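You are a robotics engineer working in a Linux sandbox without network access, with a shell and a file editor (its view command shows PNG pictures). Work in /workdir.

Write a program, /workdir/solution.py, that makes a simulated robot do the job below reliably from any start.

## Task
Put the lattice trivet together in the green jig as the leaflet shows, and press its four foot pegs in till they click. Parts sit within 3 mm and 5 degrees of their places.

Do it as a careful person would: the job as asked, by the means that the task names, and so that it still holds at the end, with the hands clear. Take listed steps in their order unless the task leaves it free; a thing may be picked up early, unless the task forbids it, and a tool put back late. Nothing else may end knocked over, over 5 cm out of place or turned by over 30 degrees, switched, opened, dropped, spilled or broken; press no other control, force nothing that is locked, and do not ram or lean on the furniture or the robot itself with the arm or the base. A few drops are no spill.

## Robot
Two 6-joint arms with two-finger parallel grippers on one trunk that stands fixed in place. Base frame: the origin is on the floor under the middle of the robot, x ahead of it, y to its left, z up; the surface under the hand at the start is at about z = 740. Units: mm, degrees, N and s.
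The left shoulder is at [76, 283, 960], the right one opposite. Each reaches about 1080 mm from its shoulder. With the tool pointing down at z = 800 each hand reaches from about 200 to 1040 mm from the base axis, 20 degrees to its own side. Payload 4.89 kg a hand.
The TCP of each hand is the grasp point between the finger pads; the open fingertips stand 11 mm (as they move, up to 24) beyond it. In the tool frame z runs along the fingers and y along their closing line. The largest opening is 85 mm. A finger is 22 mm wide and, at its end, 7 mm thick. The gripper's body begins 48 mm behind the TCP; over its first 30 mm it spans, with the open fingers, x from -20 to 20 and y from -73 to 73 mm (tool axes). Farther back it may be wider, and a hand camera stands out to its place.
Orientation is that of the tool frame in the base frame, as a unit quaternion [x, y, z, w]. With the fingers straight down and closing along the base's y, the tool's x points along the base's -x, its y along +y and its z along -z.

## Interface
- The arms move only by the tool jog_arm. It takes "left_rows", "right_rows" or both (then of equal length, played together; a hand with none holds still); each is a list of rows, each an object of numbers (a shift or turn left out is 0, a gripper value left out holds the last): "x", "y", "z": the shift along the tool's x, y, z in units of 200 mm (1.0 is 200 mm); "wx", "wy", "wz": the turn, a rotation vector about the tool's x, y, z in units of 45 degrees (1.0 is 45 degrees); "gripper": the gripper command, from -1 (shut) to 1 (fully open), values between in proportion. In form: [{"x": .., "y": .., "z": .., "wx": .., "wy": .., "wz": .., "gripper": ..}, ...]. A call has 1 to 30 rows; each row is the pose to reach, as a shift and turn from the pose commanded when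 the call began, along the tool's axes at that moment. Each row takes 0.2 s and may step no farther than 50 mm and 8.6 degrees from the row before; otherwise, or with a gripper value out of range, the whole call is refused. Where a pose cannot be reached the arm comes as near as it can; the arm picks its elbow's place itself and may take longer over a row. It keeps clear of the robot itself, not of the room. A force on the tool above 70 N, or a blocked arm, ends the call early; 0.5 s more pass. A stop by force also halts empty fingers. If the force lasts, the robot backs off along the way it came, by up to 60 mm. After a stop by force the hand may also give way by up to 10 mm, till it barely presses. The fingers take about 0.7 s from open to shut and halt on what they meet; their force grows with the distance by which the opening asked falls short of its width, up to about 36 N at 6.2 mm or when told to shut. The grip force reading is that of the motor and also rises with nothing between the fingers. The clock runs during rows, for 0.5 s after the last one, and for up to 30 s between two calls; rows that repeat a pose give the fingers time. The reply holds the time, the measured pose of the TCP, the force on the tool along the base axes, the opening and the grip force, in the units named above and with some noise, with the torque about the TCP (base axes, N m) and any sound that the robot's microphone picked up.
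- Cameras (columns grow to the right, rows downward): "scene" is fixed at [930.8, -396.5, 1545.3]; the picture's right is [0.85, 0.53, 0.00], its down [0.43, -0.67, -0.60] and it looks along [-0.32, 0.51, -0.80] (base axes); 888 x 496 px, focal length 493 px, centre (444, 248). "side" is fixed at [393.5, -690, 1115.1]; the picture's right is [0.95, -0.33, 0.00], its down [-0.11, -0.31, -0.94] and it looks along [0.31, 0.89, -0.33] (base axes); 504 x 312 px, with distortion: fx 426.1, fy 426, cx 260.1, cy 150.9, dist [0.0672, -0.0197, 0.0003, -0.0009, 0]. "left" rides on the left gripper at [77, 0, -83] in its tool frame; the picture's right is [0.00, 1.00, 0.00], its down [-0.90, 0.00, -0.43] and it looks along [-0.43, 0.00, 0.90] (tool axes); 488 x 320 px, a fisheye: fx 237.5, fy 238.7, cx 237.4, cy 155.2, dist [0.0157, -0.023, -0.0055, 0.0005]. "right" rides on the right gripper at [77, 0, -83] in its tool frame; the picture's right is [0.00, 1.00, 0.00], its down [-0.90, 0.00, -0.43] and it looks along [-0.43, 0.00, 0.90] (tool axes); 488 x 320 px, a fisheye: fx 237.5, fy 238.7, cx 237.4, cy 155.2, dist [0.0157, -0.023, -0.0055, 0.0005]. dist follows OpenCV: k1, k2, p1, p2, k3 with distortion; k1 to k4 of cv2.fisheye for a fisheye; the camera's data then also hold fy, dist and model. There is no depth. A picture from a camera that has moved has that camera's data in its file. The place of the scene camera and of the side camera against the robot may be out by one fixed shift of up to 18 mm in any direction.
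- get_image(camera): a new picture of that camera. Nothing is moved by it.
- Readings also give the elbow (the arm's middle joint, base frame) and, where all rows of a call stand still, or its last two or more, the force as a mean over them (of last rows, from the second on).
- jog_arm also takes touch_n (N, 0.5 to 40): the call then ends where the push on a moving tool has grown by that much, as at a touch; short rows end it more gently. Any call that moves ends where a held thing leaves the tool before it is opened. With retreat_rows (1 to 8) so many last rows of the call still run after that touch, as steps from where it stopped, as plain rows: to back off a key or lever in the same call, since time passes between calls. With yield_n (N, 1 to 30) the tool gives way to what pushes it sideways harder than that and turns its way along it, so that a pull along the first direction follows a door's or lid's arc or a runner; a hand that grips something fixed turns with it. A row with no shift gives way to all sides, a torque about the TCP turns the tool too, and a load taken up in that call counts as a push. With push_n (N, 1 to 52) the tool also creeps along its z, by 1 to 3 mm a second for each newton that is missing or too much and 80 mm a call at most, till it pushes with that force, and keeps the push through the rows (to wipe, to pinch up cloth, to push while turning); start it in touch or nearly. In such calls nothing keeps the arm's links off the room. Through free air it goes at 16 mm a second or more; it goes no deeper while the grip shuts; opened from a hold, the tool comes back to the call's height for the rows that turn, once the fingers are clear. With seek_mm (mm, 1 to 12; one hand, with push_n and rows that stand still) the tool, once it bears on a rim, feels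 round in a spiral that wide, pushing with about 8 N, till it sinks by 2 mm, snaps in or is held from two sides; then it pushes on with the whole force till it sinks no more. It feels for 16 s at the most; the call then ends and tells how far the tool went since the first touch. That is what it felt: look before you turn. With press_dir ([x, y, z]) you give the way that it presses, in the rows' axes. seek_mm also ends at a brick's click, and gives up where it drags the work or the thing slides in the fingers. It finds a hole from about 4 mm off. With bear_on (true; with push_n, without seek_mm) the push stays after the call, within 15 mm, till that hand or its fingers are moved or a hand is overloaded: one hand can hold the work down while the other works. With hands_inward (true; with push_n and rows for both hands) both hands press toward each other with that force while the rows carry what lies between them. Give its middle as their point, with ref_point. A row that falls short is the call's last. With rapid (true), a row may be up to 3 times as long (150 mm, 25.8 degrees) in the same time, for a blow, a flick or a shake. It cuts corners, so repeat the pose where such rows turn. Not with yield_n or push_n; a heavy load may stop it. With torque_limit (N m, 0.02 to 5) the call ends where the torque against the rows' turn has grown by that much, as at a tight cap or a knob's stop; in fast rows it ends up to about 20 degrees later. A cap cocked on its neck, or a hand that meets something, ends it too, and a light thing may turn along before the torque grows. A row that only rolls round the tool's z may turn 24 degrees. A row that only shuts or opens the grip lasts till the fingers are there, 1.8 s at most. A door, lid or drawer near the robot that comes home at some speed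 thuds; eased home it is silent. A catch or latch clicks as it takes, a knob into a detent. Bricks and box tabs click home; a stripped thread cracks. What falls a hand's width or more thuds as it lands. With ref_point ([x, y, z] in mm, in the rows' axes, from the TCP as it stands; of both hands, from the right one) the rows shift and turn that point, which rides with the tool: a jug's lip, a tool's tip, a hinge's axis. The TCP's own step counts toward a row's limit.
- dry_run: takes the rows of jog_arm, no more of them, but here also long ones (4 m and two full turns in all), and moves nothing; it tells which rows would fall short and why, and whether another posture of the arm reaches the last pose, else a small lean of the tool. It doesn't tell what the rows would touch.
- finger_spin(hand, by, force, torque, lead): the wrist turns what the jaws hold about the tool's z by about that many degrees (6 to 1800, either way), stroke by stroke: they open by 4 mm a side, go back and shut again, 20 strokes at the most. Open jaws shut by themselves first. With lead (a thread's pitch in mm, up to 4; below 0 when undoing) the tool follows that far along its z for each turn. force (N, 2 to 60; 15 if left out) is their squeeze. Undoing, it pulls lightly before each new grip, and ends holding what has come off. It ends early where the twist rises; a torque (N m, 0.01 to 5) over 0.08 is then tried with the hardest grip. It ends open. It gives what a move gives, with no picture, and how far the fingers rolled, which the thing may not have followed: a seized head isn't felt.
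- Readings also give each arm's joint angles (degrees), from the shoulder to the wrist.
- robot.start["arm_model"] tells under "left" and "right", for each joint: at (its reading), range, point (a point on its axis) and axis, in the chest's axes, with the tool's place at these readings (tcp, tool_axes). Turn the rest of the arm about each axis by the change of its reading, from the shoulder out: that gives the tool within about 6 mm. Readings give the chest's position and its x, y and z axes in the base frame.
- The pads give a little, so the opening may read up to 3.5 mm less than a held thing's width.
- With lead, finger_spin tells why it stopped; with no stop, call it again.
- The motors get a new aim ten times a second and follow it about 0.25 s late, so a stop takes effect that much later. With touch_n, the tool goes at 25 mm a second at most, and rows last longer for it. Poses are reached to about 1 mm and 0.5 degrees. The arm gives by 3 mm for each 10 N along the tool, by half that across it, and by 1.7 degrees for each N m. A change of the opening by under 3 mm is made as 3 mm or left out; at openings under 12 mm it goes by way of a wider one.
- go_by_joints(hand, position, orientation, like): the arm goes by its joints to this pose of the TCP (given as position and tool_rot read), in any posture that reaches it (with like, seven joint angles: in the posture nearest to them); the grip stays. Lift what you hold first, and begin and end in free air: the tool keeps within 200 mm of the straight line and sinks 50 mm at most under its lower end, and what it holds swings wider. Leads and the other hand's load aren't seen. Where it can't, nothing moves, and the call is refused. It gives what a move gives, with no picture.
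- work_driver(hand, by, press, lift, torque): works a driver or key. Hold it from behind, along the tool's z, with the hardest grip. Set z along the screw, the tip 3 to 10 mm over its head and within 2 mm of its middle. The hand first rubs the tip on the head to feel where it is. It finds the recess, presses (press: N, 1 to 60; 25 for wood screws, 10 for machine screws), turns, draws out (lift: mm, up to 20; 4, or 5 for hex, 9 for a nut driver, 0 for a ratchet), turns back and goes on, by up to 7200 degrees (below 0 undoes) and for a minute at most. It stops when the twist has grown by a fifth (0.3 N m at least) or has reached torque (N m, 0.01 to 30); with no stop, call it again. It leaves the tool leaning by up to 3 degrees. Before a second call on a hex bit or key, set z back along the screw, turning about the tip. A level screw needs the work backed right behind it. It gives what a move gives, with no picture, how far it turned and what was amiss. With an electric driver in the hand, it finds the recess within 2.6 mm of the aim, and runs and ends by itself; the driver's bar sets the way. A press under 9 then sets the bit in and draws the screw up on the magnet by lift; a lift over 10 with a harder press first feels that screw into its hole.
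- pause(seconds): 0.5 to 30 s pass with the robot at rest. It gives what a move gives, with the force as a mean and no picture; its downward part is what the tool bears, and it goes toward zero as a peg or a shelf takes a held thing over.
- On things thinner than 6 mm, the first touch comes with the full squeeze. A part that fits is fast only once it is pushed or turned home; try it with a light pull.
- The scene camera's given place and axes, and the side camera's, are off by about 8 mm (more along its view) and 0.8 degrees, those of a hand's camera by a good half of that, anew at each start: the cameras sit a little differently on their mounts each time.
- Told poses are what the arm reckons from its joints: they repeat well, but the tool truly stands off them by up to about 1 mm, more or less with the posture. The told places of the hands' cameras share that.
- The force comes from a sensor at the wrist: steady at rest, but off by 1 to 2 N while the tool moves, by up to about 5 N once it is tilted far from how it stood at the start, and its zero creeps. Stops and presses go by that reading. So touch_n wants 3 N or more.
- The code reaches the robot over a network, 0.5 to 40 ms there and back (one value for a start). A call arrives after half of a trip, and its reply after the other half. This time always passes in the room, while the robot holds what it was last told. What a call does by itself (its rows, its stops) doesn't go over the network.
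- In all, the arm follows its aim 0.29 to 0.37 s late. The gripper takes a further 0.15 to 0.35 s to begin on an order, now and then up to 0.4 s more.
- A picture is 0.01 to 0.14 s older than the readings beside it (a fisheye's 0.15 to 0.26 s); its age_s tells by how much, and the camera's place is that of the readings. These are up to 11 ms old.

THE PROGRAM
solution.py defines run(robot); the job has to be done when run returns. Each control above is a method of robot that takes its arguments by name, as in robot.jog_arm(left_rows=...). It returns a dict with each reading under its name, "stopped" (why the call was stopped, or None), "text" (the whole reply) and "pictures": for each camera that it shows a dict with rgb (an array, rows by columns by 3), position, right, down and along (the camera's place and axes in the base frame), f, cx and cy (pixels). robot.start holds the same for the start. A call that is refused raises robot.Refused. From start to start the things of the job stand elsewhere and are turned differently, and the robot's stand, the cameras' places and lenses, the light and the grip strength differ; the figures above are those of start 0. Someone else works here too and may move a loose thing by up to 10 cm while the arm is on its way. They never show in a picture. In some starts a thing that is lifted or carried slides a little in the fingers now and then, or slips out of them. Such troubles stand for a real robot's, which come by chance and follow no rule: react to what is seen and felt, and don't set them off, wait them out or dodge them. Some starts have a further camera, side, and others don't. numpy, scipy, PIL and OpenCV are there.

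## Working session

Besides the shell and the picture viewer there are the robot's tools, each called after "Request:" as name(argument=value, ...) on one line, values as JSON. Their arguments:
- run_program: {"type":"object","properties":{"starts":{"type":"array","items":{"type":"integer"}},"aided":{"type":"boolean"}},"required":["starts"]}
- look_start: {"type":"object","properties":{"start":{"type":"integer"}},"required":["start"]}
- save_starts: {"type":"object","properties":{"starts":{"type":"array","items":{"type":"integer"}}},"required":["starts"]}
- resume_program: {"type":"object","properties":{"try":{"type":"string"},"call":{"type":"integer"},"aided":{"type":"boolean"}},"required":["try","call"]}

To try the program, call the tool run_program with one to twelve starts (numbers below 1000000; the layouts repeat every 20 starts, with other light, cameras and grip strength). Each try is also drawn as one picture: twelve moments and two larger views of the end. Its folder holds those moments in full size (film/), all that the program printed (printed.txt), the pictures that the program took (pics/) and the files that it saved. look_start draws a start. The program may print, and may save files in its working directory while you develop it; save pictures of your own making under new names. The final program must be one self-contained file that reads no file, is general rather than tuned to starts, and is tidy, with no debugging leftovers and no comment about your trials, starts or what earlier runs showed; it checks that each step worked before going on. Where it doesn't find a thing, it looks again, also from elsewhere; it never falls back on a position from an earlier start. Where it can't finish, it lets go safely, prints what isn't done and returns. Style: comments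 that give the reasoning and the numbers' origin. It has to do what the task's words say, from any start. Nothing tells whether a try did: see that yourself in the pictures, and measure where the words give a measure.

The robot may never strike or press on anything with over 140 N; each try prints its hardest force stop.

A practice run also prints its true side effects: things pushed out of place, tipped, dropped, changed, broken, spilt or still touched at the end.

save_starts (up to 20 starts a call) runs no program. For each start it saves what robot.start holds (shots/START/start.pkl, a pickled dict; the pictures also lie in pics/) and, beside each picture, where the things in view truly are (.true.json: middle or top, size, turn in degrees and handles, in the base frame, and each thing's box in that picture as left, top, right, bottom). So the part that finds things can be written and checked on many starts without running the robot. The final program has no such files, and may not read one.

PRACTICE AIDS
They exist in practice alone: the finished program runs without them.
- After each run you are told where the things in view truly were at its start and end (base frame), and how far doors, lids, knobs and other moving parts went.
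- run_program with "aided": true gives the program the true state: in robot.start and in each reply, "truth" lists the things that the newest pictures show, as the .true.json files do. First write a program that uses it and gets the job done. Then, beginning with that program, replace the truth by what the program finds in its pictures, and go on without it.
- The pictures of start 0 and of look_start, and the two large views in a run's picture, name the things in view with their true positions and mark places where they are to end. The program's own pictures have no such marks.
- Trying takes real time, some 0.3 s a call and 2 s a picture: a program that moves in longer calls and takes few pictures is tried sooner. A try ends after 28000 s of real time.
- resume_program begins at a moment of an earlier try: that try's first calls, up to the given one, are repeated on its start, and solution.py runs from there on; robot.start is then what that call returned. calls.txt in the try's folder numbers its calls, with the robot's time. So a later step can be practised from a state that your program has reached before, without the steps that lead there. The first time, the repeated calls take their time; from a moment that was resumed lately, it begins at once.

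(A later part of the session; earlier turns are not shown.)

Request:
run_program(starts=[40,41,43,44,45,46,47,48,49,50,51,52], aided=true)

```text
start 40: the program ran to its end; ended at 166 s after 79 calls; force stops 0; side effects: none; picture: runs/011_start40/film.png
truly, at the start (base frame, mm): drilled walnut slat middle [646.0, 315.0, 769.0], turned -88.0 degrees; drilled maple slat middle [702.0, -175.0, 769.0], turned -92.0 degrees; plain walnut slat middle [590.0, 315.0, 769.0], turned -89.0 degrees; plain maple slat middle [758.0, -175.0, 769.0], turned -91.0 degrees; plain walnut slat middle [758.0, 315.0, 769.0], turned -91.0 degrees; plain maple slat middle [646.0, -175.0, 769.0], turned -89.0 degrees; drilled walnut slat middle [702.0, 315.0, 769.0], turned -92.0 degrees; drilled maple slat middle [590.0, -175.0, 769.0], turned -88.0 degrees; foot peg middle [808.0, 145.0, 774.0], turned -90.0 degrees; foot peg middle [808.0, 95.0, 774.0], turned -90.0 degrees; foot peg middle [808.0, 45.0, 774.0], turned -90.0 degrees; foot peg middle [808.0, -5.0, 774.0], turned -90.0 degrees; trivet jig middle [653.0, 70.0, 766.0], turned -90.0 degrees; trivet kit board middle [695.0, 70.0, 757.0], turned -90.0 degrees
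truly, at the end (base frame, mm): drilled walnut slat middle [583.0, 70.0, 777.0], turned -90.0 degrees; drilled maple slat middle [702.0, -175.0, 769.0], turned -92.0 degrees; plain walnut slat middle [590.0, 315.0, 769.0], turned -89.0 degrees; plain maple slat middle [758.0, -175.0, 769.0], turned -91.0 degrees; plain walnut slat middle [758.0, 315.0, 769.0], turned -91.0 degrees; plain maple slat middle [646.0, -175.0, 769.0], turned -89.0 degrees; drilled walnut slat middle [701.0, 279.0, 769.0], turned -92.0 degrees; drilled maple slat middle [590.0, -175.0, 769.0], turned -88.0 degrees; foot peg middle [808.0, 145.0, 774.0], turned -90.0 degrees; foot peg middle [808.0, 95.0, 774.0], turned -90.0 degrees; foot peg middle [808.0, 45.0, 774.0], turned -90.0 degrees; foot peg middle [808.0, -5.0, 774.0], turned -90.0 degrees; trivet jig middle [653.0, 70.0, 766.0], turned -90.0 degrees; trivet kit board middle [695.0, 70.0, 757.0], turned -90.0 degrees; trivet leaflet middle [980.0, 70.0, 873.0], turned -90.0 degrees; oak drawer pull middle [405.0, -640.0, 754.0], turned 87.0 degrees
the drilled walnut slat slipped out of the fingers; trying again
gave up there is no drilled walnut slat left

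start 41: the program ran to its end; ended at 1015 s after 473 calls; force stops 0; side effects: none; picture: runs/011_start41/film.png
truly, at the start (base frame, mm): drilled walnut slat middle [646.0, 265.0, 769.0], turned -88.0 degrees; drilled maple slat middle [702.0, -225.0, 769.0], turned -92.0 degrees; plain walnut slat middle [590.0, 265.0, 769.0], turned -89.0 degrees; plain maple slat middle [758.0, -225.0, 769.0], turned -91.0 degrees; plain walnut slat middle [758.0, 265.0, 769.0], turned -91.0 degrees; plain maple slat middle [646.0, -225.0, 769.0], turned -89.0 degrees; drilled walnut slat middle [702.0, 265.0, 769.0], turned -92.0 degrees; drilled maple slat middle [590.0, -225.0, 769.0], turned -88.0 degrees; foot peg middle [808.0, 95.0, 774.0], turned -90.0 degrees; foot peg middle [808.0, 45.0, 774.0], turned -90.0 degrees; foot peg middle [808.0, -5.0, 774.0], turned -90.0 degrees; foot peg middle [808.0, -55.0, 774.0], turned -90.0 degrees; trivet jig middle [653.0, 20.0, 766.0], turned -90.0 degrees; trivet kit board middle [695.0, 20.0, 757.0], turned -90.0 degrees
truly, at the end (base frame, mm): drilled walnut slat middle [585.0, 19.0, 777.0], turned -90.0 degrees; drilled maple slat middle [654.0, 88.0, 777.0], turned -180.0 degrees; plain walnut slat middle [631.0, 19.0, 777.0], turned -90.0 degrees; plain maple slat middle [654.0, -4.0, 777.0], turned 180.0 degrees; plain walnut slat middle [677.0, 19.0, 777.0], turned -90.0 degrees; plain maple slat middle [654.0, 42.0, 777.0], turned 0.0 degrees; drilled walnut slat middle [723.0, 19.0, 777.0], turned -90.0 degrees; drilled maple slat middle [655.0, -50.0, 777.0], turned 0.0 degrees; foot peg middle [808.0, 95.0, 774.0], turned -90.0 degrees; foot peg middle [808.0, 45.0, 774.0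], turned -90.0 degrees; foot peg middle [808.0, -5.0, 774.0], turned -90.0 degrees; foot peg middle [699.0, -24.0, 787.0], turned -154.0 degrees; oak drawer pull middle [405.0, -690.0, 754.0], turned 87.0 degrees; walnut candle block middle [485.0, -700.0, 754.0], turned 98.0 degrees; beech door wedge middle [570.0, -690.0, 754.0], turned 94.0 degrees
the plain maple slat has slid too far in the fingers; trying again
the plain maple slat has slid too far in the fingers; trying again
the foot peg is 8 mm off its seat; trying again
gave up a peg part was not found

start 43: the program ran to its end; ended at 694 s after 364 calls; force stops 0; side effects: none; picture: runs/011_start43/film.png
truly, at the start (base frame, mm): drilled walnut slat middle [696.0, 265.0, 769.0], turned -88.0 degrees; drilled maple slat middle [752.0, -225.0, 769.0], turned -92.0 degrees; plain walnut slat middle [640.0, 265.0, 769.0], turned -89.0 degrees; plain maple slat middle [808.0, -225.0, 769.0], turned -91.0 degrees; plain walnut slat middle [808.0, 265.0, 769.0], turned -91.0 degrees; plain maple slat middle [696.0, -225.0, 769.0], turned -89.0 degrees; drilled walnut slat middle [752.0, 265.0, 769.0], turned -92.0 degrees; drilled maple slat middle [640.0, -225.0, 769.0], turned -88.0 degrees; foot peg middle [858.0, 95.0, 774.0], turned -90.0 degrees; foot peg middle [858.0, 45.0, 774.0], turned -90.0 degrees; foot peg middle [858.0, -5.0, 774.0], turned -90.0 degrees; foot peg middle [858.0, -55.0, 774.0], turned -90.0 degrees; trivet jig middle [703.0, 20.0, 766.0], turned -90.0 degrees; trivet kit board middle [745.0, 20.0, 757.0], turned -90.0 degrees
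truly, at the end (base frame, mm): drilled walnut slat middle [635.0, 20.0, 778.0], turned -90.0 degrees; drilled maple slat middle [704.0, 89.0, 777.0], turned 180.0 degrees; plain walnut slat middle [681.0, 20.0, 777.0], turned -90.0 degrees; plain maple slat middle [704.0, -3.0, 777.0], turned -180.0 degrees; plain walnut slat middle [727.0, 20.0, 777.0], turned -90.0 degrees; plain maple slat middle [704.0, 43.0, 777.0], turned 0.0 degrees; drilled walnut slat middle [773.0, 19.0, 778.0], turned -90.0 degrees; drilled maple slat middle [704.0, -49.0, 777.0], turned 0.0 degrees; foot peg middle [773.0, 88.0, 785.0], turned -90.0 degrees; foot peg middle [636.0, 89.0, 785.0], turned -90.0 degrees; foot peg middle [635.0, -49.0, 785.0], turned -90.0 degrees; foot peg middle [773.0, -50.0, 785.0], turned -90.0 degrees; oak drawer pull middle [455.0, -690.0, 754.0], turned 87.0 degrees; walnut candle block middle [535.0, -700.0, 754.0], turned 98.0 degrees; beech door wedge middle [620.0, -690.0, 754.0], turned 94.0 degrees
the drilled walnut slat is not where it was; trying again
the plain walnut slat slipped out of the fingers; trying again

start 44: the program ran to its end; ended at 627 s after 322 calls; force stops 0; side effects: none; picture: runs/011_start44/film.png
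truly, at the start (base frame, mm): drilled walnut slat middle [596.0, 265.0, 769.0], turned -88.0 degrees; drilled maple slat middle [652.0, -225.0, 769.0], turned -92.0 degrees; plain walnut slat middle [540.0, 265.0, 769.0], turned -89.0 degrees; plain maple slat middle [708.0, -225.0, 769.0], turned -91.0 degrees; plain walnut slat middle [708.0, 265.0, 769.0], turned -91.0 degrees; plain maple slat middle [596.0, -225.0, 769.0], turned -89.0 degrees; drilled walnut slat middle [652.0, 265.0, 769.0], turned -92.0 degrees; drilled maple slat middle [540.0, -225.0, 769.0], turned -88.0 degrees; foot peg middle [758.0, 95.0, 774.0], turned -90.0 degrees; foot peg middle [758.0, 45.0, 774.0], turned -90.0 degrees; foot peg middle [758.0, -5.0, 774.0], turned -90.0 degrees; foot peg middle [758.0, -55.0, 774.0], turned -90.0 degrees; trivet jig middle [603.0, 20.0, 766.0], turned -90.0 degrees; trivet kit board middle [645.0, 20.0, 757.0], turned -90.0 degrees
truly, at the end (base frame, mm): drilled walnut slat middle [535.0, 21.0, 778.0], turned -90.0 degrees; drilled maple slat middle [604.0, 90.0, 777.0], turned 180.0 degrees; plain walnut slat middle [580.0, 21.0, 777.0], turned -90.0 degrees; plain maple slat middle [603.0, -2.0, 777.0], turned 180.0 degrees; plain walnut slat middle [626.0, 21.0, 777.0], turned -90.0 degrees; plain maple slat middle [603.0, 44.0, 777.0], turned 0.0 degrees; drilled walnut slat middle [673.0, 21.0, 778.0], turned -90.0 degrees; drilled maple slat middle [603.0, -48.0, 777.0], turned 0.0 degrees; foot peg middle [673.0, 90.0, 785.0], turned -90.0 degrees; foot peg middle [535.0, 90.0, 785.0], turned -90.0 degrees; foot peg middle [535.0, -48.0, 785.0], turned -91.0 degrees; foot peg middle [673.0, -48.0, 785.0], turned -89.0 degrees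; walnut candle block middle [435.0, -700.0, 754.0], turned 98.0 degrees; oak drawer pull middle [355.0, -690.0, 754.0], turned 87.0 degrees; beech door wedge middle [520.0, -690.0, 754.0], turned 94.0 degrees

start 45: the program ran to its end; ended at 787 s after 411 calls; force stops 0; side effects: none; picture: runs/011_start45/film.png
truly, at the start (base frame, mm): drilled walnut slat middle [646.0, 315.0, 769.0], turned -88.0 degrees; drilled maple slat middle [702.0, -175.0, 769.0], turned -92.0 degrees; plain walnut slat middle [590.0, 315.0, 769.0], turned -89.0 degrees; plain maple slat middle [758.0, -175.0, 769.0], turned -91.0 degrees; plain walnut slat middle [758.0, 315.0, 769.0], turned -91.0 degrees; plain maple slat middle [646.0, -175.0, 769.0], turned -89.0 degrees; drilled walnut slat middle [702.0, 315.0, 769.0], turned -92.0 degrees; drilled maple slat middle [590.0, -175.0, 769.0], turned -88.0 degrees; foot peg middle [808.0, 145.0, 774.0], turned -90.0 degrees; foot peg middle [808.0, 95.0, 774.0], turned -90.0 degrees; foot peg middle [808.0, 45.0, 774.0], turned -90.0 degrees; foot peg middle [808.0, -5.0, 774.0], turned -90.0 degrees; trivet jig middle [653.0, 70.0, 766.0], turned -90.0 degrees; trivet kit board middle [695.0, 70.0, 757.0], turned -90.0 degrees
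truly, at the end (base frame, mm): drilled walnut slat middle [586.0, 70.0, 778.0], turned -90.0 degrees; drilled maple slat middle [655.0, 139.0, 777.0], turned -180.0 degrees; plain walnut slat middle [631.0, 70.0, 777.0], turned -90.0 degrees; plain maple slat middle [654.0, 47.0, 777.0], turned -180.0 degrees; plain walnut slat middle [677.0, 70.0, 777.0], turned -90.0 degrees; plain maple slat middle [654.0, 93.0, 777.0], turned -180.0 degrees; drilled walnut slat middle [723.0, 70.0, 778.0], turned -90.0 degrees; drilled maple slat middle [655.0, 1.0, 777.0], turned 0.0 degrees; foot peg middle [723.0, 139.0, 785.0], turned -89.0 degrees; foot peg middle [586.0, 139.0, 785.0], turned -90.0 degrees; foot peg middle [586.0, 1.0, 785.0], turned -89.0 degrees; foot peg middle [724.0, 1.0, 785.0], turned -89.0 degrees; oak drawer pull middle [405.0, -640.0, 754.0], turned 87.0 degrees; walnut candle block middle [485.0, -650.0, 754.0], turned 98.0 degrees; beech door wedge middle [570.0, -640.0, 754.0], turned 94.0 degrees; trivet jig middle [654.0, 70.0, 766.0], turned -90.0 degrees
the drilled walnut slat slipped out of the fingers; trying again
the drilled maple slat slipped out of the fingers; trying again
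the foot peg is 17 mm off its seat; trying again

start 46: the program ran to its end; ended at 847 s after 415 calls; force stops 0; side effects: none; picture: runs/011_start46/film.png
truly, at the start (base frame, mm): drilled walnut slat middle [646.0, 265.0, 769.0], turned -88.0 degrees; drilled maple slat middle [702.0, -225.0, 769.0], turned -92.0 degrees; plain walnut slat middle [590.0, 265.0, 769.0], turned -89.0 degrees; plain maple slat middle [758.0, -225.0, 769.0], turned -91.0 degrees; plain walnut slat middle [758.0, 265.0, 769.0], turned -91.0 degrees; plain maple slat middle [646.0, -225.0, 769.0], turned -89.0 degrees; drilled walnut slat middle [702.0, 265.0, 769.0], turned -92.0 degrees; drilled maple slat middle [590.0, -225.0, 769.0], turned -88.0 degrees; foot peg middle [808.0, 95.0, 774.0], turned -90.0 degrees; foot peg middle [808.0, 45.0, 774.0], turned -90.0 degrees; foot peg middle [808.0, -5.0, 774.0], turned -90.0 degrees; foot peg middle [808.0, -55.0, 774.0], turned -90.0 degrees; trivet jig middle [653.0, 20.0, 766.0], turned -90.0 degrees; trivet kit board middle [695.0, 20.0, 757.0], turned -90.0 degrees
truly, at the end (base frame, mm): drilled walnut slat middle [586.0, 20.0, 778.0], turned -90.0 degrees; drilled maple slat middle [654.0, 90.0, 777.0], turned -180.0 degrees; plain walnut slat middle [631.0, 21.0, 777.0], turned -90.0 degrees; plain maple slat middle [654.0, -2.0, 777.0], turned -180.0 degrees; plain walnut slat middle [677.0, 21.0, 777.0], turned -90.0 degrees; plain maple slat middle [654.0, 44.0, 777.0], turned 0.0 degrees; drilled walnut slat middle [723.0, 21.0, 778.0], turned -90.0 degrees; drilled maple slat middle [654.0, -49.0, 777.0], turned 0.0 degrees; foot peg middle [723.0, 90.0, 785.0], turned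 -90.0 degrees; foot peg middle [586.0, 89.0, 785.0], turned -91.0 degrees; foot peg middle [586.0, -49.0, 785.0], turned -90.0 degrees; foot peg middle [724.0, -48.0, 785.0], turned -84.0 degrees; oak drawer pull middle [405.0, -690.0, 754.0], turned 87.0 degrees; walnut candle block middle [485.0, -700.0, 754.0], turned 98.0 degrees; beech door wedge middle [570.0, -690.0, 754.0], turned 94.0 degrees
the foot peg is 8 mm off its seat; trying again
the foot peg is not where it was; trying again

start 47: the program ran to its end; ended at 628 s after 336 calls; force stops 0; side effects: none; picture: runs/011_start47/film.png
truly, at the start (base frame, mm): drilled walnut slat middle [646.0, 265.0, 769.0], turned -88.0 degrees; drilled maple slat middle [702.0, -225.0, 769.0], turned -92.0 degrees; plain walnut slat middle [590.0, 265.0, 769.0], turned -89.0 degrees; plain maple slat middle [758.0, -225.0, 769.0], turned -91.0 degrees; plain walnut slat middle [758.0, 265.0, 769.0], turned -91.0 degrees; plain maple slat middle [646.0, -225.0, 769.0], turned -89.0 degrees; drilled walnut slat middle [702.0, 265.0, 769.0], turned -92.0 degrees; drilled maple slat middle [590.0, -225.0, 769.0], turned -88.0 degrees; foot peg middle [808.0, 95.0, 774.0], turned -90.0 degrees; foot peg middle [808.0, 45.0, 774.0], turned -90.0 degrees; foot peg middle [808.0, -5.0, 774.0], turned -90.0 degrees; foot peg middle [808.0, -55.0, 774.0], turned -90.0 degrees; trivet jig middle [653.0, 20.0, 766.0], turned -90.0 degrees; trivet kit board middle [695.0, 20.0, 757.0], turned -90.0 degrees
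truly, at the end (base frame, mm): drilled walnut slat middle [585.0, 21.0, 778.0], turned -90.0 degrees; drilled maple slat middle [654.0, 90.0, 777.0], turned 180.0 degrees; plain walnut slat middle [631.0, 21.0, 777.0], turned -90.0 degrees; plain maple slat middle [654.0, -2.0, 777.0], turned -180.0 degrees; plain walnut slat middle [677.0, 21.0, 777.0], turned -90.0 degrees; plain maple slat middle [654.0, 44.0, 777.0], turned 0.0 degrees; drilled walnut slat middle [723.0, 21.0, 778.0], turned -90.0 degrees; drilled maple slat middle [654.0, -48.0, 777.0], turned 0.0 degrees; foot peg middle [723.0, 90.0, 785.0], turned -90.0 degrees; foot peg middle [586.0, 90.0, 785.0], turned -90.0 degrees; foot peg middle [586.0, -48.0, 785.0], turned -90.0 degrees; foot peg middle [723.0, -47.0, 785.0], turned -90.0 degrees; oak drawer pull middle [405.0, -690.0, 754.0], turned 87.0 degrees; walnut candle block middle [485.0, -700.0, 754.0], turned 98.0 degrees; beech door wedge middle [570.0, -690.0, 754.0], turned 94.0 degrees
the plain walnut slat slipped out of the fingers; trying again

start 48: the program ran to its end; ended at 627 s after 337 calls; force stops 0; side effects: none; picture: runs/011_start48/film.png
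truly, at the start (base frame, mm): drilled walnut slat middle [596.0, 315.0, 769.0], turned -88.0 degrees; drilled maple slat middle [652.0, -175.0, 769.0], turned -92.0 degrees; plain walnut slat middle [540.0, 315.0, 769.0], turned -89.0 degrees; plain maple slat middle [708.0, -175.0, 769.0], turned -91.0 degrees; plain walnut slat middle [708.0, 315.0, 769.0], turned -91.0 degrees; plain maple slat middle [596.0, -175.0, 769.0], turned -89.0 degrees; drilled walnut slat middle [652.0, 315.0, 769.0], turned -92.0 degrees; drilled maple slat middle [540.0, -175.0, 769.0], turned -88.0 degrees; foot peg middle [758.0, 145.0, 774.0], turned -90.0 degrees; foot peg middle [758.0, 95.0, 774.0], turned -90.0 degrees; foot peg middle [758.0, 45.0, 774.0], turned -90.0 degrees; foot peg middle [758.0, -5.0, 774.0], turned -90.0 degrees; trivet jig middle [603.0, 70.0, 766.0], turned -90.0 degrees; trivet kit board middle [645.0, 70.0, 757.0], turned -90.0 degrees; trivet leaflet middle [943.0, 34.0, 873.0], turned -90.0 degrees
truly, at the end (base frame, mm): drilled walnut slat middle [536.0, 69.0, 778.0], turned -90.0 degrees; drilled maple slat middle [605.0, 139.0, 777.0], turned 180.0 degrees; plain walnut slat middle [581.0, 70.0, 777.0], turned -90.0 degrees; plain maple slat middle [604.0, 47.0, 777.0], turned -180.0 degrees; plain walnut slat middle [627.0, 70.0, 777.0], turned -90.0 degrees; plain maple slat middle [604.0, 93.0, 777.0], turned -180.0 degrees; drilled walnut slat middle [673.0, 69.0, 778.0], turned -90.0 degrees; drilled maple slat middle [605.0, 1.0, 777.0], turned 0.0 degrees; foot peg middle [673.0, 138.0, 785.0], turned -91.0 degrees; foot peg middle [536.0, 138.0, 785.0], turned -90.0 degrees; foot peg middle [536.0, 0.0, 785.0], turned -90.0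 degrees; foot peg middle [673.0, 0.0, 785.0], turned -90.0 degrees; walnut candle block middle [435.0, -650.0, 754.0], turned 98.0 degrees; oak drawer pull middle [355.0, -640.0, 754.0], turned 87.0 degrees; beech door wedge middle [520.0, -640.0, 754.0], turned 94.0 degrees; trivet jig middle [604.0, 70.0, 766.0], turned -90.0 degrees
the drilled walnut slat slipped out of the fingers; trying again

start 49: the program ran to its end; ended at 1491 s after 596 calls; force stops 0; side effects: none; picture: runs/011_start49/film.png
truly, at the start (base frame, mm): drilled walnut slat middle [646.0, 365.0, 769.0], turned -88.0 degrees; drilled maple slat middle [702.0, -125.0, 769.0], turned -92.0 degrees; plain walnut slat middle [590.0, 365.0, 769.0], turned -89.0 degrees; plain maple slat middle [758.0, -125.0, 769.0], turned -91.0 degrees; plain walnut slat middle [758.0, 365.0, 769.0], turned -91.0 degrees; plain maple slat middle [646.0, -125.0, 769.0], turned -89.0 degrees; drilled walnut slat middle [702.0, 365.0, 769.0], turned -92.0 degrees; drilled maple slat middle [590.0, -125.0, 769.0], turned -88.0 degrees; foot peg middle [808.0, 195.0, 774.0], turned -90.0 degrees; foot peg middle [808.0, 145.0, 774.0], turned -90.0 degrees; foot peg middle [808.0, 95.0, 774.0], turned -90.0 degrees; foot peg middle [808.0, 45.0, 774.0], turned -90.0 degrees; trivet jig middle [653.0, 120.0, 766.0], turned -90.0 degrees; trivet kit board middle [695.0, 120.0, 757.0], turned -90.0 degrees
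truly, at the end (base frame, mm): drilled walnut slat middle [585.0, 120.0, 777.0], turned -90.0 degrees; drilled maple slat middle [654.0, 189.0, 777.0], turned 180.0 degrees; plain walnut slat middle [631.0, 119.0, 777.0], turned -90.0 degrees; plain maple slat middle [654.0, 97.0, 777.0], turned 180.0 degrees; plain walnut slat middle [677.0, 119.0, 777.0], turned 90.0 degrees; plain maple slat middle [654.0, 143.0, 777.0], turned 180.0 degrees; drilled walnut slat middle [723.0, 119.0, 777.0], turned -90.0 degrees; drilled maple slat middle [654.0, 50.0, 777.0], turned 0.0 degrees; foot peg middle [808.0, 195.0, 774.0], turned -90.0 degrees; foot peg middle [808.0, 145.0, 774.0], turned -90.0 degrees; foot peg middle [808.0, 95.0, 774.0], turned -90.0 degrees; foot peg middle [656.0, 76.0, 784.0], turned 120.0 degrees; trivet jig middle [654.0, 119.0, 766.0], turned -90.0 degrees; trivet kit board middle [695.0, 120.0, 757.0], turned -90.0 degrees; oak drawer pull middle [405.0, -590.0, 754.0], turned 87.0 degrees; trivet leaflet middle [970.0, 85.0, 873.0], turned -90.0 degrees
the plain walnut slat has slid too far in the fingers; trying again
the foot peg is 7 mm off its seat; trying again
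the foot peg lies where no hand can take it; trying again
the foot peg lies where no hand can take it; trying again
the foot peg lies where no hand can take it; trying again
the foot peg lies where no hand can take it; trying again
the foot peg lies where no hand can take it; trying again
the foot peg lies where no hand can take it; trying again
the foot peg lies where no hand can take it; trying again
the foot peg lies where no hand can take it; trying again
the foot peg lies where no hand can take it; trying again
gave up the foot peg did not go in

start 50: the program ran to its end; ended at 850 s after 417 calls; force stops 0; side effects: none; picture: runs/011_start50/film.png
truly, at the start (base frame, mm): drilled walnut slat middle [696.0, 215.0, 769.0], turned -88.0 degrees; drilled maple slat middle [752.0, -275.0, 769.0], turned -92.0 degrees; plain walnut slat middle [640.0, 215.0, 769.0], turned -89.0 degrees; plain maple slat middle [808.0, -275.0, 769.0], turned -91.0 degrees; plain walnut slat middle [808.0, 215.0, 769.0], turned -91.0 degrees; plain maple slat middle [696.0, -275.0, 769.0], turned -89.0 degrees; drilled walnut slat middle [752.0, 215.0, 769.0], turned -92.0 degrees; drilled maple slat middle [640.0, -275.0, 769.0], turned -88.0 degrees; foot peg middle [858.0, 45.0, 774.0], turned -90.0 degrees; foot peg middle [858.0, -5.0, 774.0], turned -90.0 degrees; foot peg middle [858.0, -55.0, 774.0], turned -90.0 degrees; foot peg middle [858.0, -105.0, 774.0], turned -90.0 degrees; trivet jig middle [703.0, -30.0, 766.0], turned -90.0 degrees; trivet kit board middle [745.0, -30.0, 757.0], turned -90.0 degrees; trivet leaflet middle [1025.0, -48.0, 873.0], turned -90.0 degrees
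truly, at the end (base frame, mm): drilled walnut slat middle [635.0, -30.0, 778.0], turned -90.0 degrees; drilled maple slat middle [704.0, 39.0, 777.0], turned 180.0 degrees; plain walnut slat middle [681.0, -30.0, 777.0], turned -90.0 degrees; plain maple slat middle [705.0, -53.0, 777.0], turned 180.0 degrees; plain walnut slat middle [727.0, -30.0, 777.0], turned 90.0 degrees; plain maple slat middle [704.0, -7.0, 777.0], turned 0.0 degrees; drilled walnut slat middle [773.0, -31.0, 778.0], turned -90.0 degrees; drilled maple slat middle [705.0, -99.0, 777.0], turned 0.0 degrees; foot peg middle [773.0, 38.0, 785.0], turned -90.0 degrees; foot peg middle [635.0, 39.0, 785.0], turned -90.0 degrees; foot peg middle [636.0, -99.0, 785.0], turned -89.0 degrees; foot peg middle [774.0, -100.0, 785.0], turned -90.0 degrees; oak drawer pull middle [455.0, -740.0, 754.0], turned 87.0 degrees; walnut candle block middle [535.0, -750.0, 754.0], turned 98.0 degrees
the plain walnut slat does not go in; trying again
the plain maple slat has slid too far in the fingers; trying again
the plain maple slat has slid too far in the fingers; trying again

start 51: the program ran to its end; ended at 740 s after 374 calls; force stops 0; side effects: none; picture: runs/011_start51/film.png
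truly, at the start (base frame, mm): drilled walnut slat middle [746.0, 365.0, 769.0], turned -88.0 degrees; drilled maple slat middle [802.0, -125.0, 769.0], turned -92.0 degrees; plain walnut slat middle [690.0, 365.0, 769.0], turned -89.0 degrees; plain maple slat middle [858.0, -125.0, 769.0], turned -91.0 degrees; plain walnut slat middle [858.0, 365.0, 769.0], turned -91.0 degrees; plain maple slat middle [746.0, -125.0, 769.0], turned -89.0 degrees; drilled walnut slat middle [802.0, 365.0, 769.0], turned -92.0 degrees; drilled maple slat middle [690.0, -125.0, 769.0], turned -88.0 degrees; foot peg middle [908.0, 195.0, 774.0], turned -90.0 degrees; foot peg middle [908.0, 145.0, 774.0], turned -90.0 degrees; foot peg middle [908.0, 95.0, 774.0], turned -90.0 degrees; foot peg middle [908.0, 45.0, 774.0], turned -90.0 degrees; trivet jig middle [753.0, 120.0, 766.0], turned -90.0 degrees; trivet kit board middle [795.0, 120.0, 757.0], turned -90.0 degrees
truly, at the end (base frame, mm): drilled walnut slat middle [685.0, 120.0, 778.0], turned -90.0 degrees; drilled maple slat middle [754.0, 189.0, 777.0], turned -180.0 degrees; plain walnut slat middle [731.0, 120.0, 777.0], turned -90.0 degrees; plain maple slat middle [754.0, 97.0, 777.0], turned 180.0 degrees; plain walnut slat middle [777.0, 120.0, 777.0], turned -90.0 degrees; plain maple slat middle [754.0, 143.0, 777.0], turned 180.0 degrees; drilled walnut slat middle [823.0, 120.0, 778.0], turned -90.0 degrees; drilled maple slat middle [754.0, 51.0, 777.0], turned 0.0 degrees; foot peg middle [824.0, 189.0, 785.0], turned -89.0 degrees; foot peg middle [685.0, 189.0, 785.0], turned -90.0 degrees; foot peg middle [685.0, 51.0, 785.0], turned -90.0 degrees; foot peg middle [823.0, 51.0, 785.0], turned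 -89.0 degrees; oak drawer pull middle [505.0, -590.0, 754.0], turned 87.0 degrees; walnut candle block middle [585.0, -600.0, 754.0], turned 98.0 degrees; beech door wedge middle [670.0, -590.0, 754.0], turned 94.0 degrees
the plain maple slat has slid too far in the fingers; trying again
the plain maple slat has slid too far in the fingers; trying again
the drilled maple slat has slid too far in the fingers; trying again

start 52: the program ran to its end; ended at 672 s after 358 calls; force stops 0; side effects: none; picture: runs/011_start52/film.png
truly, at the start (base frame, mm): drilled walnut slat middle [746.0, 365.0, 769.0], turned -88.0 degrees; drilled maple slat middle [802.0, -125.0, 769.0], turned -92.0 degrees; plain walnut slat middle [690.0, 365.0, 769.0], turned -89.0 degrees; plain maple slat middle [858.0, -125.0, 769.0], turned -91.0 degrees; plain walnut slat middle [858.0, 365.0, 769.0], turned -91.0 degrees; plain maple slat middle [746.0, -125.0, 769.0], turned -89.0 degrees; drilled walnut slat middle [802.0, 365.0, 769.0], turned -92.0 degrees; drilled maple slat middle [690.0, -125.0, 769.0], turned -88.0 degrees; foot peg middle [908.0, 195.0, 774.0], turned -90.0 degrees; foot peg middle [908.0, 145.0, 774.0], turned -90.0 degrees; foot peg middle [908.0, 95.0, 774.0], turned -90.0 degrees; foot peg middle [908.0, 45.0, 774.0], turned -90.0 degrees; trivet jig middle [753.0, 120.0, 766.0], turned -90.0 degrees; trivet kit board middle [795.0, 120.0, 757.0], turned -90.0 degrees
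truly, at the end (base frame, mm): drilled walnut slat middle [685.0, 120.0, 778.0], turned -90.0 degrees; drilled maple slat middle [754.0, 189.0, 777.0], turned 180.0 degrees; plain walnut slat middle [731.0, 120.0, 777.0], turned -90.0 degrees; plain maple slat middle [754.0, 97.0, 777.0], turned 180.0 degrees; plain walnut slat middle [777.0, 120.0, 777.0], turned -90.0 degrees; plain maple slat middle [754.0, 143.0, 777.0], turned 180.0 degrees; drilled walnut slat middle [823.0, 119.0, 778.0], turned -90.0 degrees; drilled maple slat middle [754.0, 51.0, 777.0], turned 0.0 degrees; foot peg middle [823.0, 188.0, 785.0], turned -90.0 degrees; foot peg middle [685.0, 188.0, 785.0], turned -90.0 degrees; foot peg middle [685.0, 50.0, 785.0], turned -91.0 degrees; foot peg middle [823.0, 50.0, 785.0], turned -91.0 degrees; oak drawer pull middle [505.0, -590.0, 754.0], turned 87.0 degrees; walnut candle block middle [585.0, -600.0, 754.0], turned 98.0 degrees; beech door wedge middle [670.0, -590.0, 754.0], turned 94.0 degrees
the plain walnut slat slipped out of the fingers; trying again
the plain maple slat slipped out of the fingers; trying again
```

```bash
cd /workdir; ls -l --time-style=full-iso runs/011*/log.txt | awk '{print $7,$9}'
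```

```text
05:09:01.244680022 runs/011_start40/log.txt
05:26:03.592634110 runs/011_start41/log.txt
05:20:22.452649430 runs/011_start43/log.txt
05:20:37.196648768 runs/011_start44/log.txt
05:24:07.708639314 runs/011_start45/log.txt
05:25:40.268635157 runs/011_start46/log.txt
05:19:16.068652411 runs/011_start47/log.txt
05:19:04.428652934 runs/011_start48/log.txt
05:32:52.880615729 runs/011_start49/log.txt
05:24:57.136637094 runs/011_start50/log.txt
05:20:59.396647771 runs/011_start51/log.txt
05:19:49.216650922 runs/011_start52/log.txt
```

```bash
cd /workdir; ls; ls src dev runs; wc -l src/*
```

```text
__pycache__
dev
pics
runs
shots
solution.py
src
start0
dev:
arm.py
build.sh
cam0.py
d_job_old.py
dbg.py
ed.py
exp1.py
exp2.py
exp3.py
explore_lib.py
log.sh
mont.py
off.py
sol.py
t1.py
t10.py
t11.py
t12.py
t2.py
t3.py
t4.py
t5.py
t6.py
t7.py
t8.py
t9.py
vis.py

runs:
002_start0
003_start0
004_start0
004_start7
005_start0
006_start0
007_start21
007_start22
007_start23
007_start24
007_start25
007_start26
008_start28
008_start30
008_start31
008_start32
008_start33
008_start35
009_start21
009_start22
010_start21
010_start22
011_start40
011_start41
011_start43
011_start44
011_start45
011_start46
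011_start47
011_start48
011_start49
011_start50
011_start51
011_start52

src:
a_model.py
b_vision.py
c_arm.py
d_plan.py
e_job.py
  258 src/a_model.py
  336 src/b_vision.py
  179 src/c_arm.py
  196 src/d_plan.py
  519 src/e_job.py
 1488 total
```

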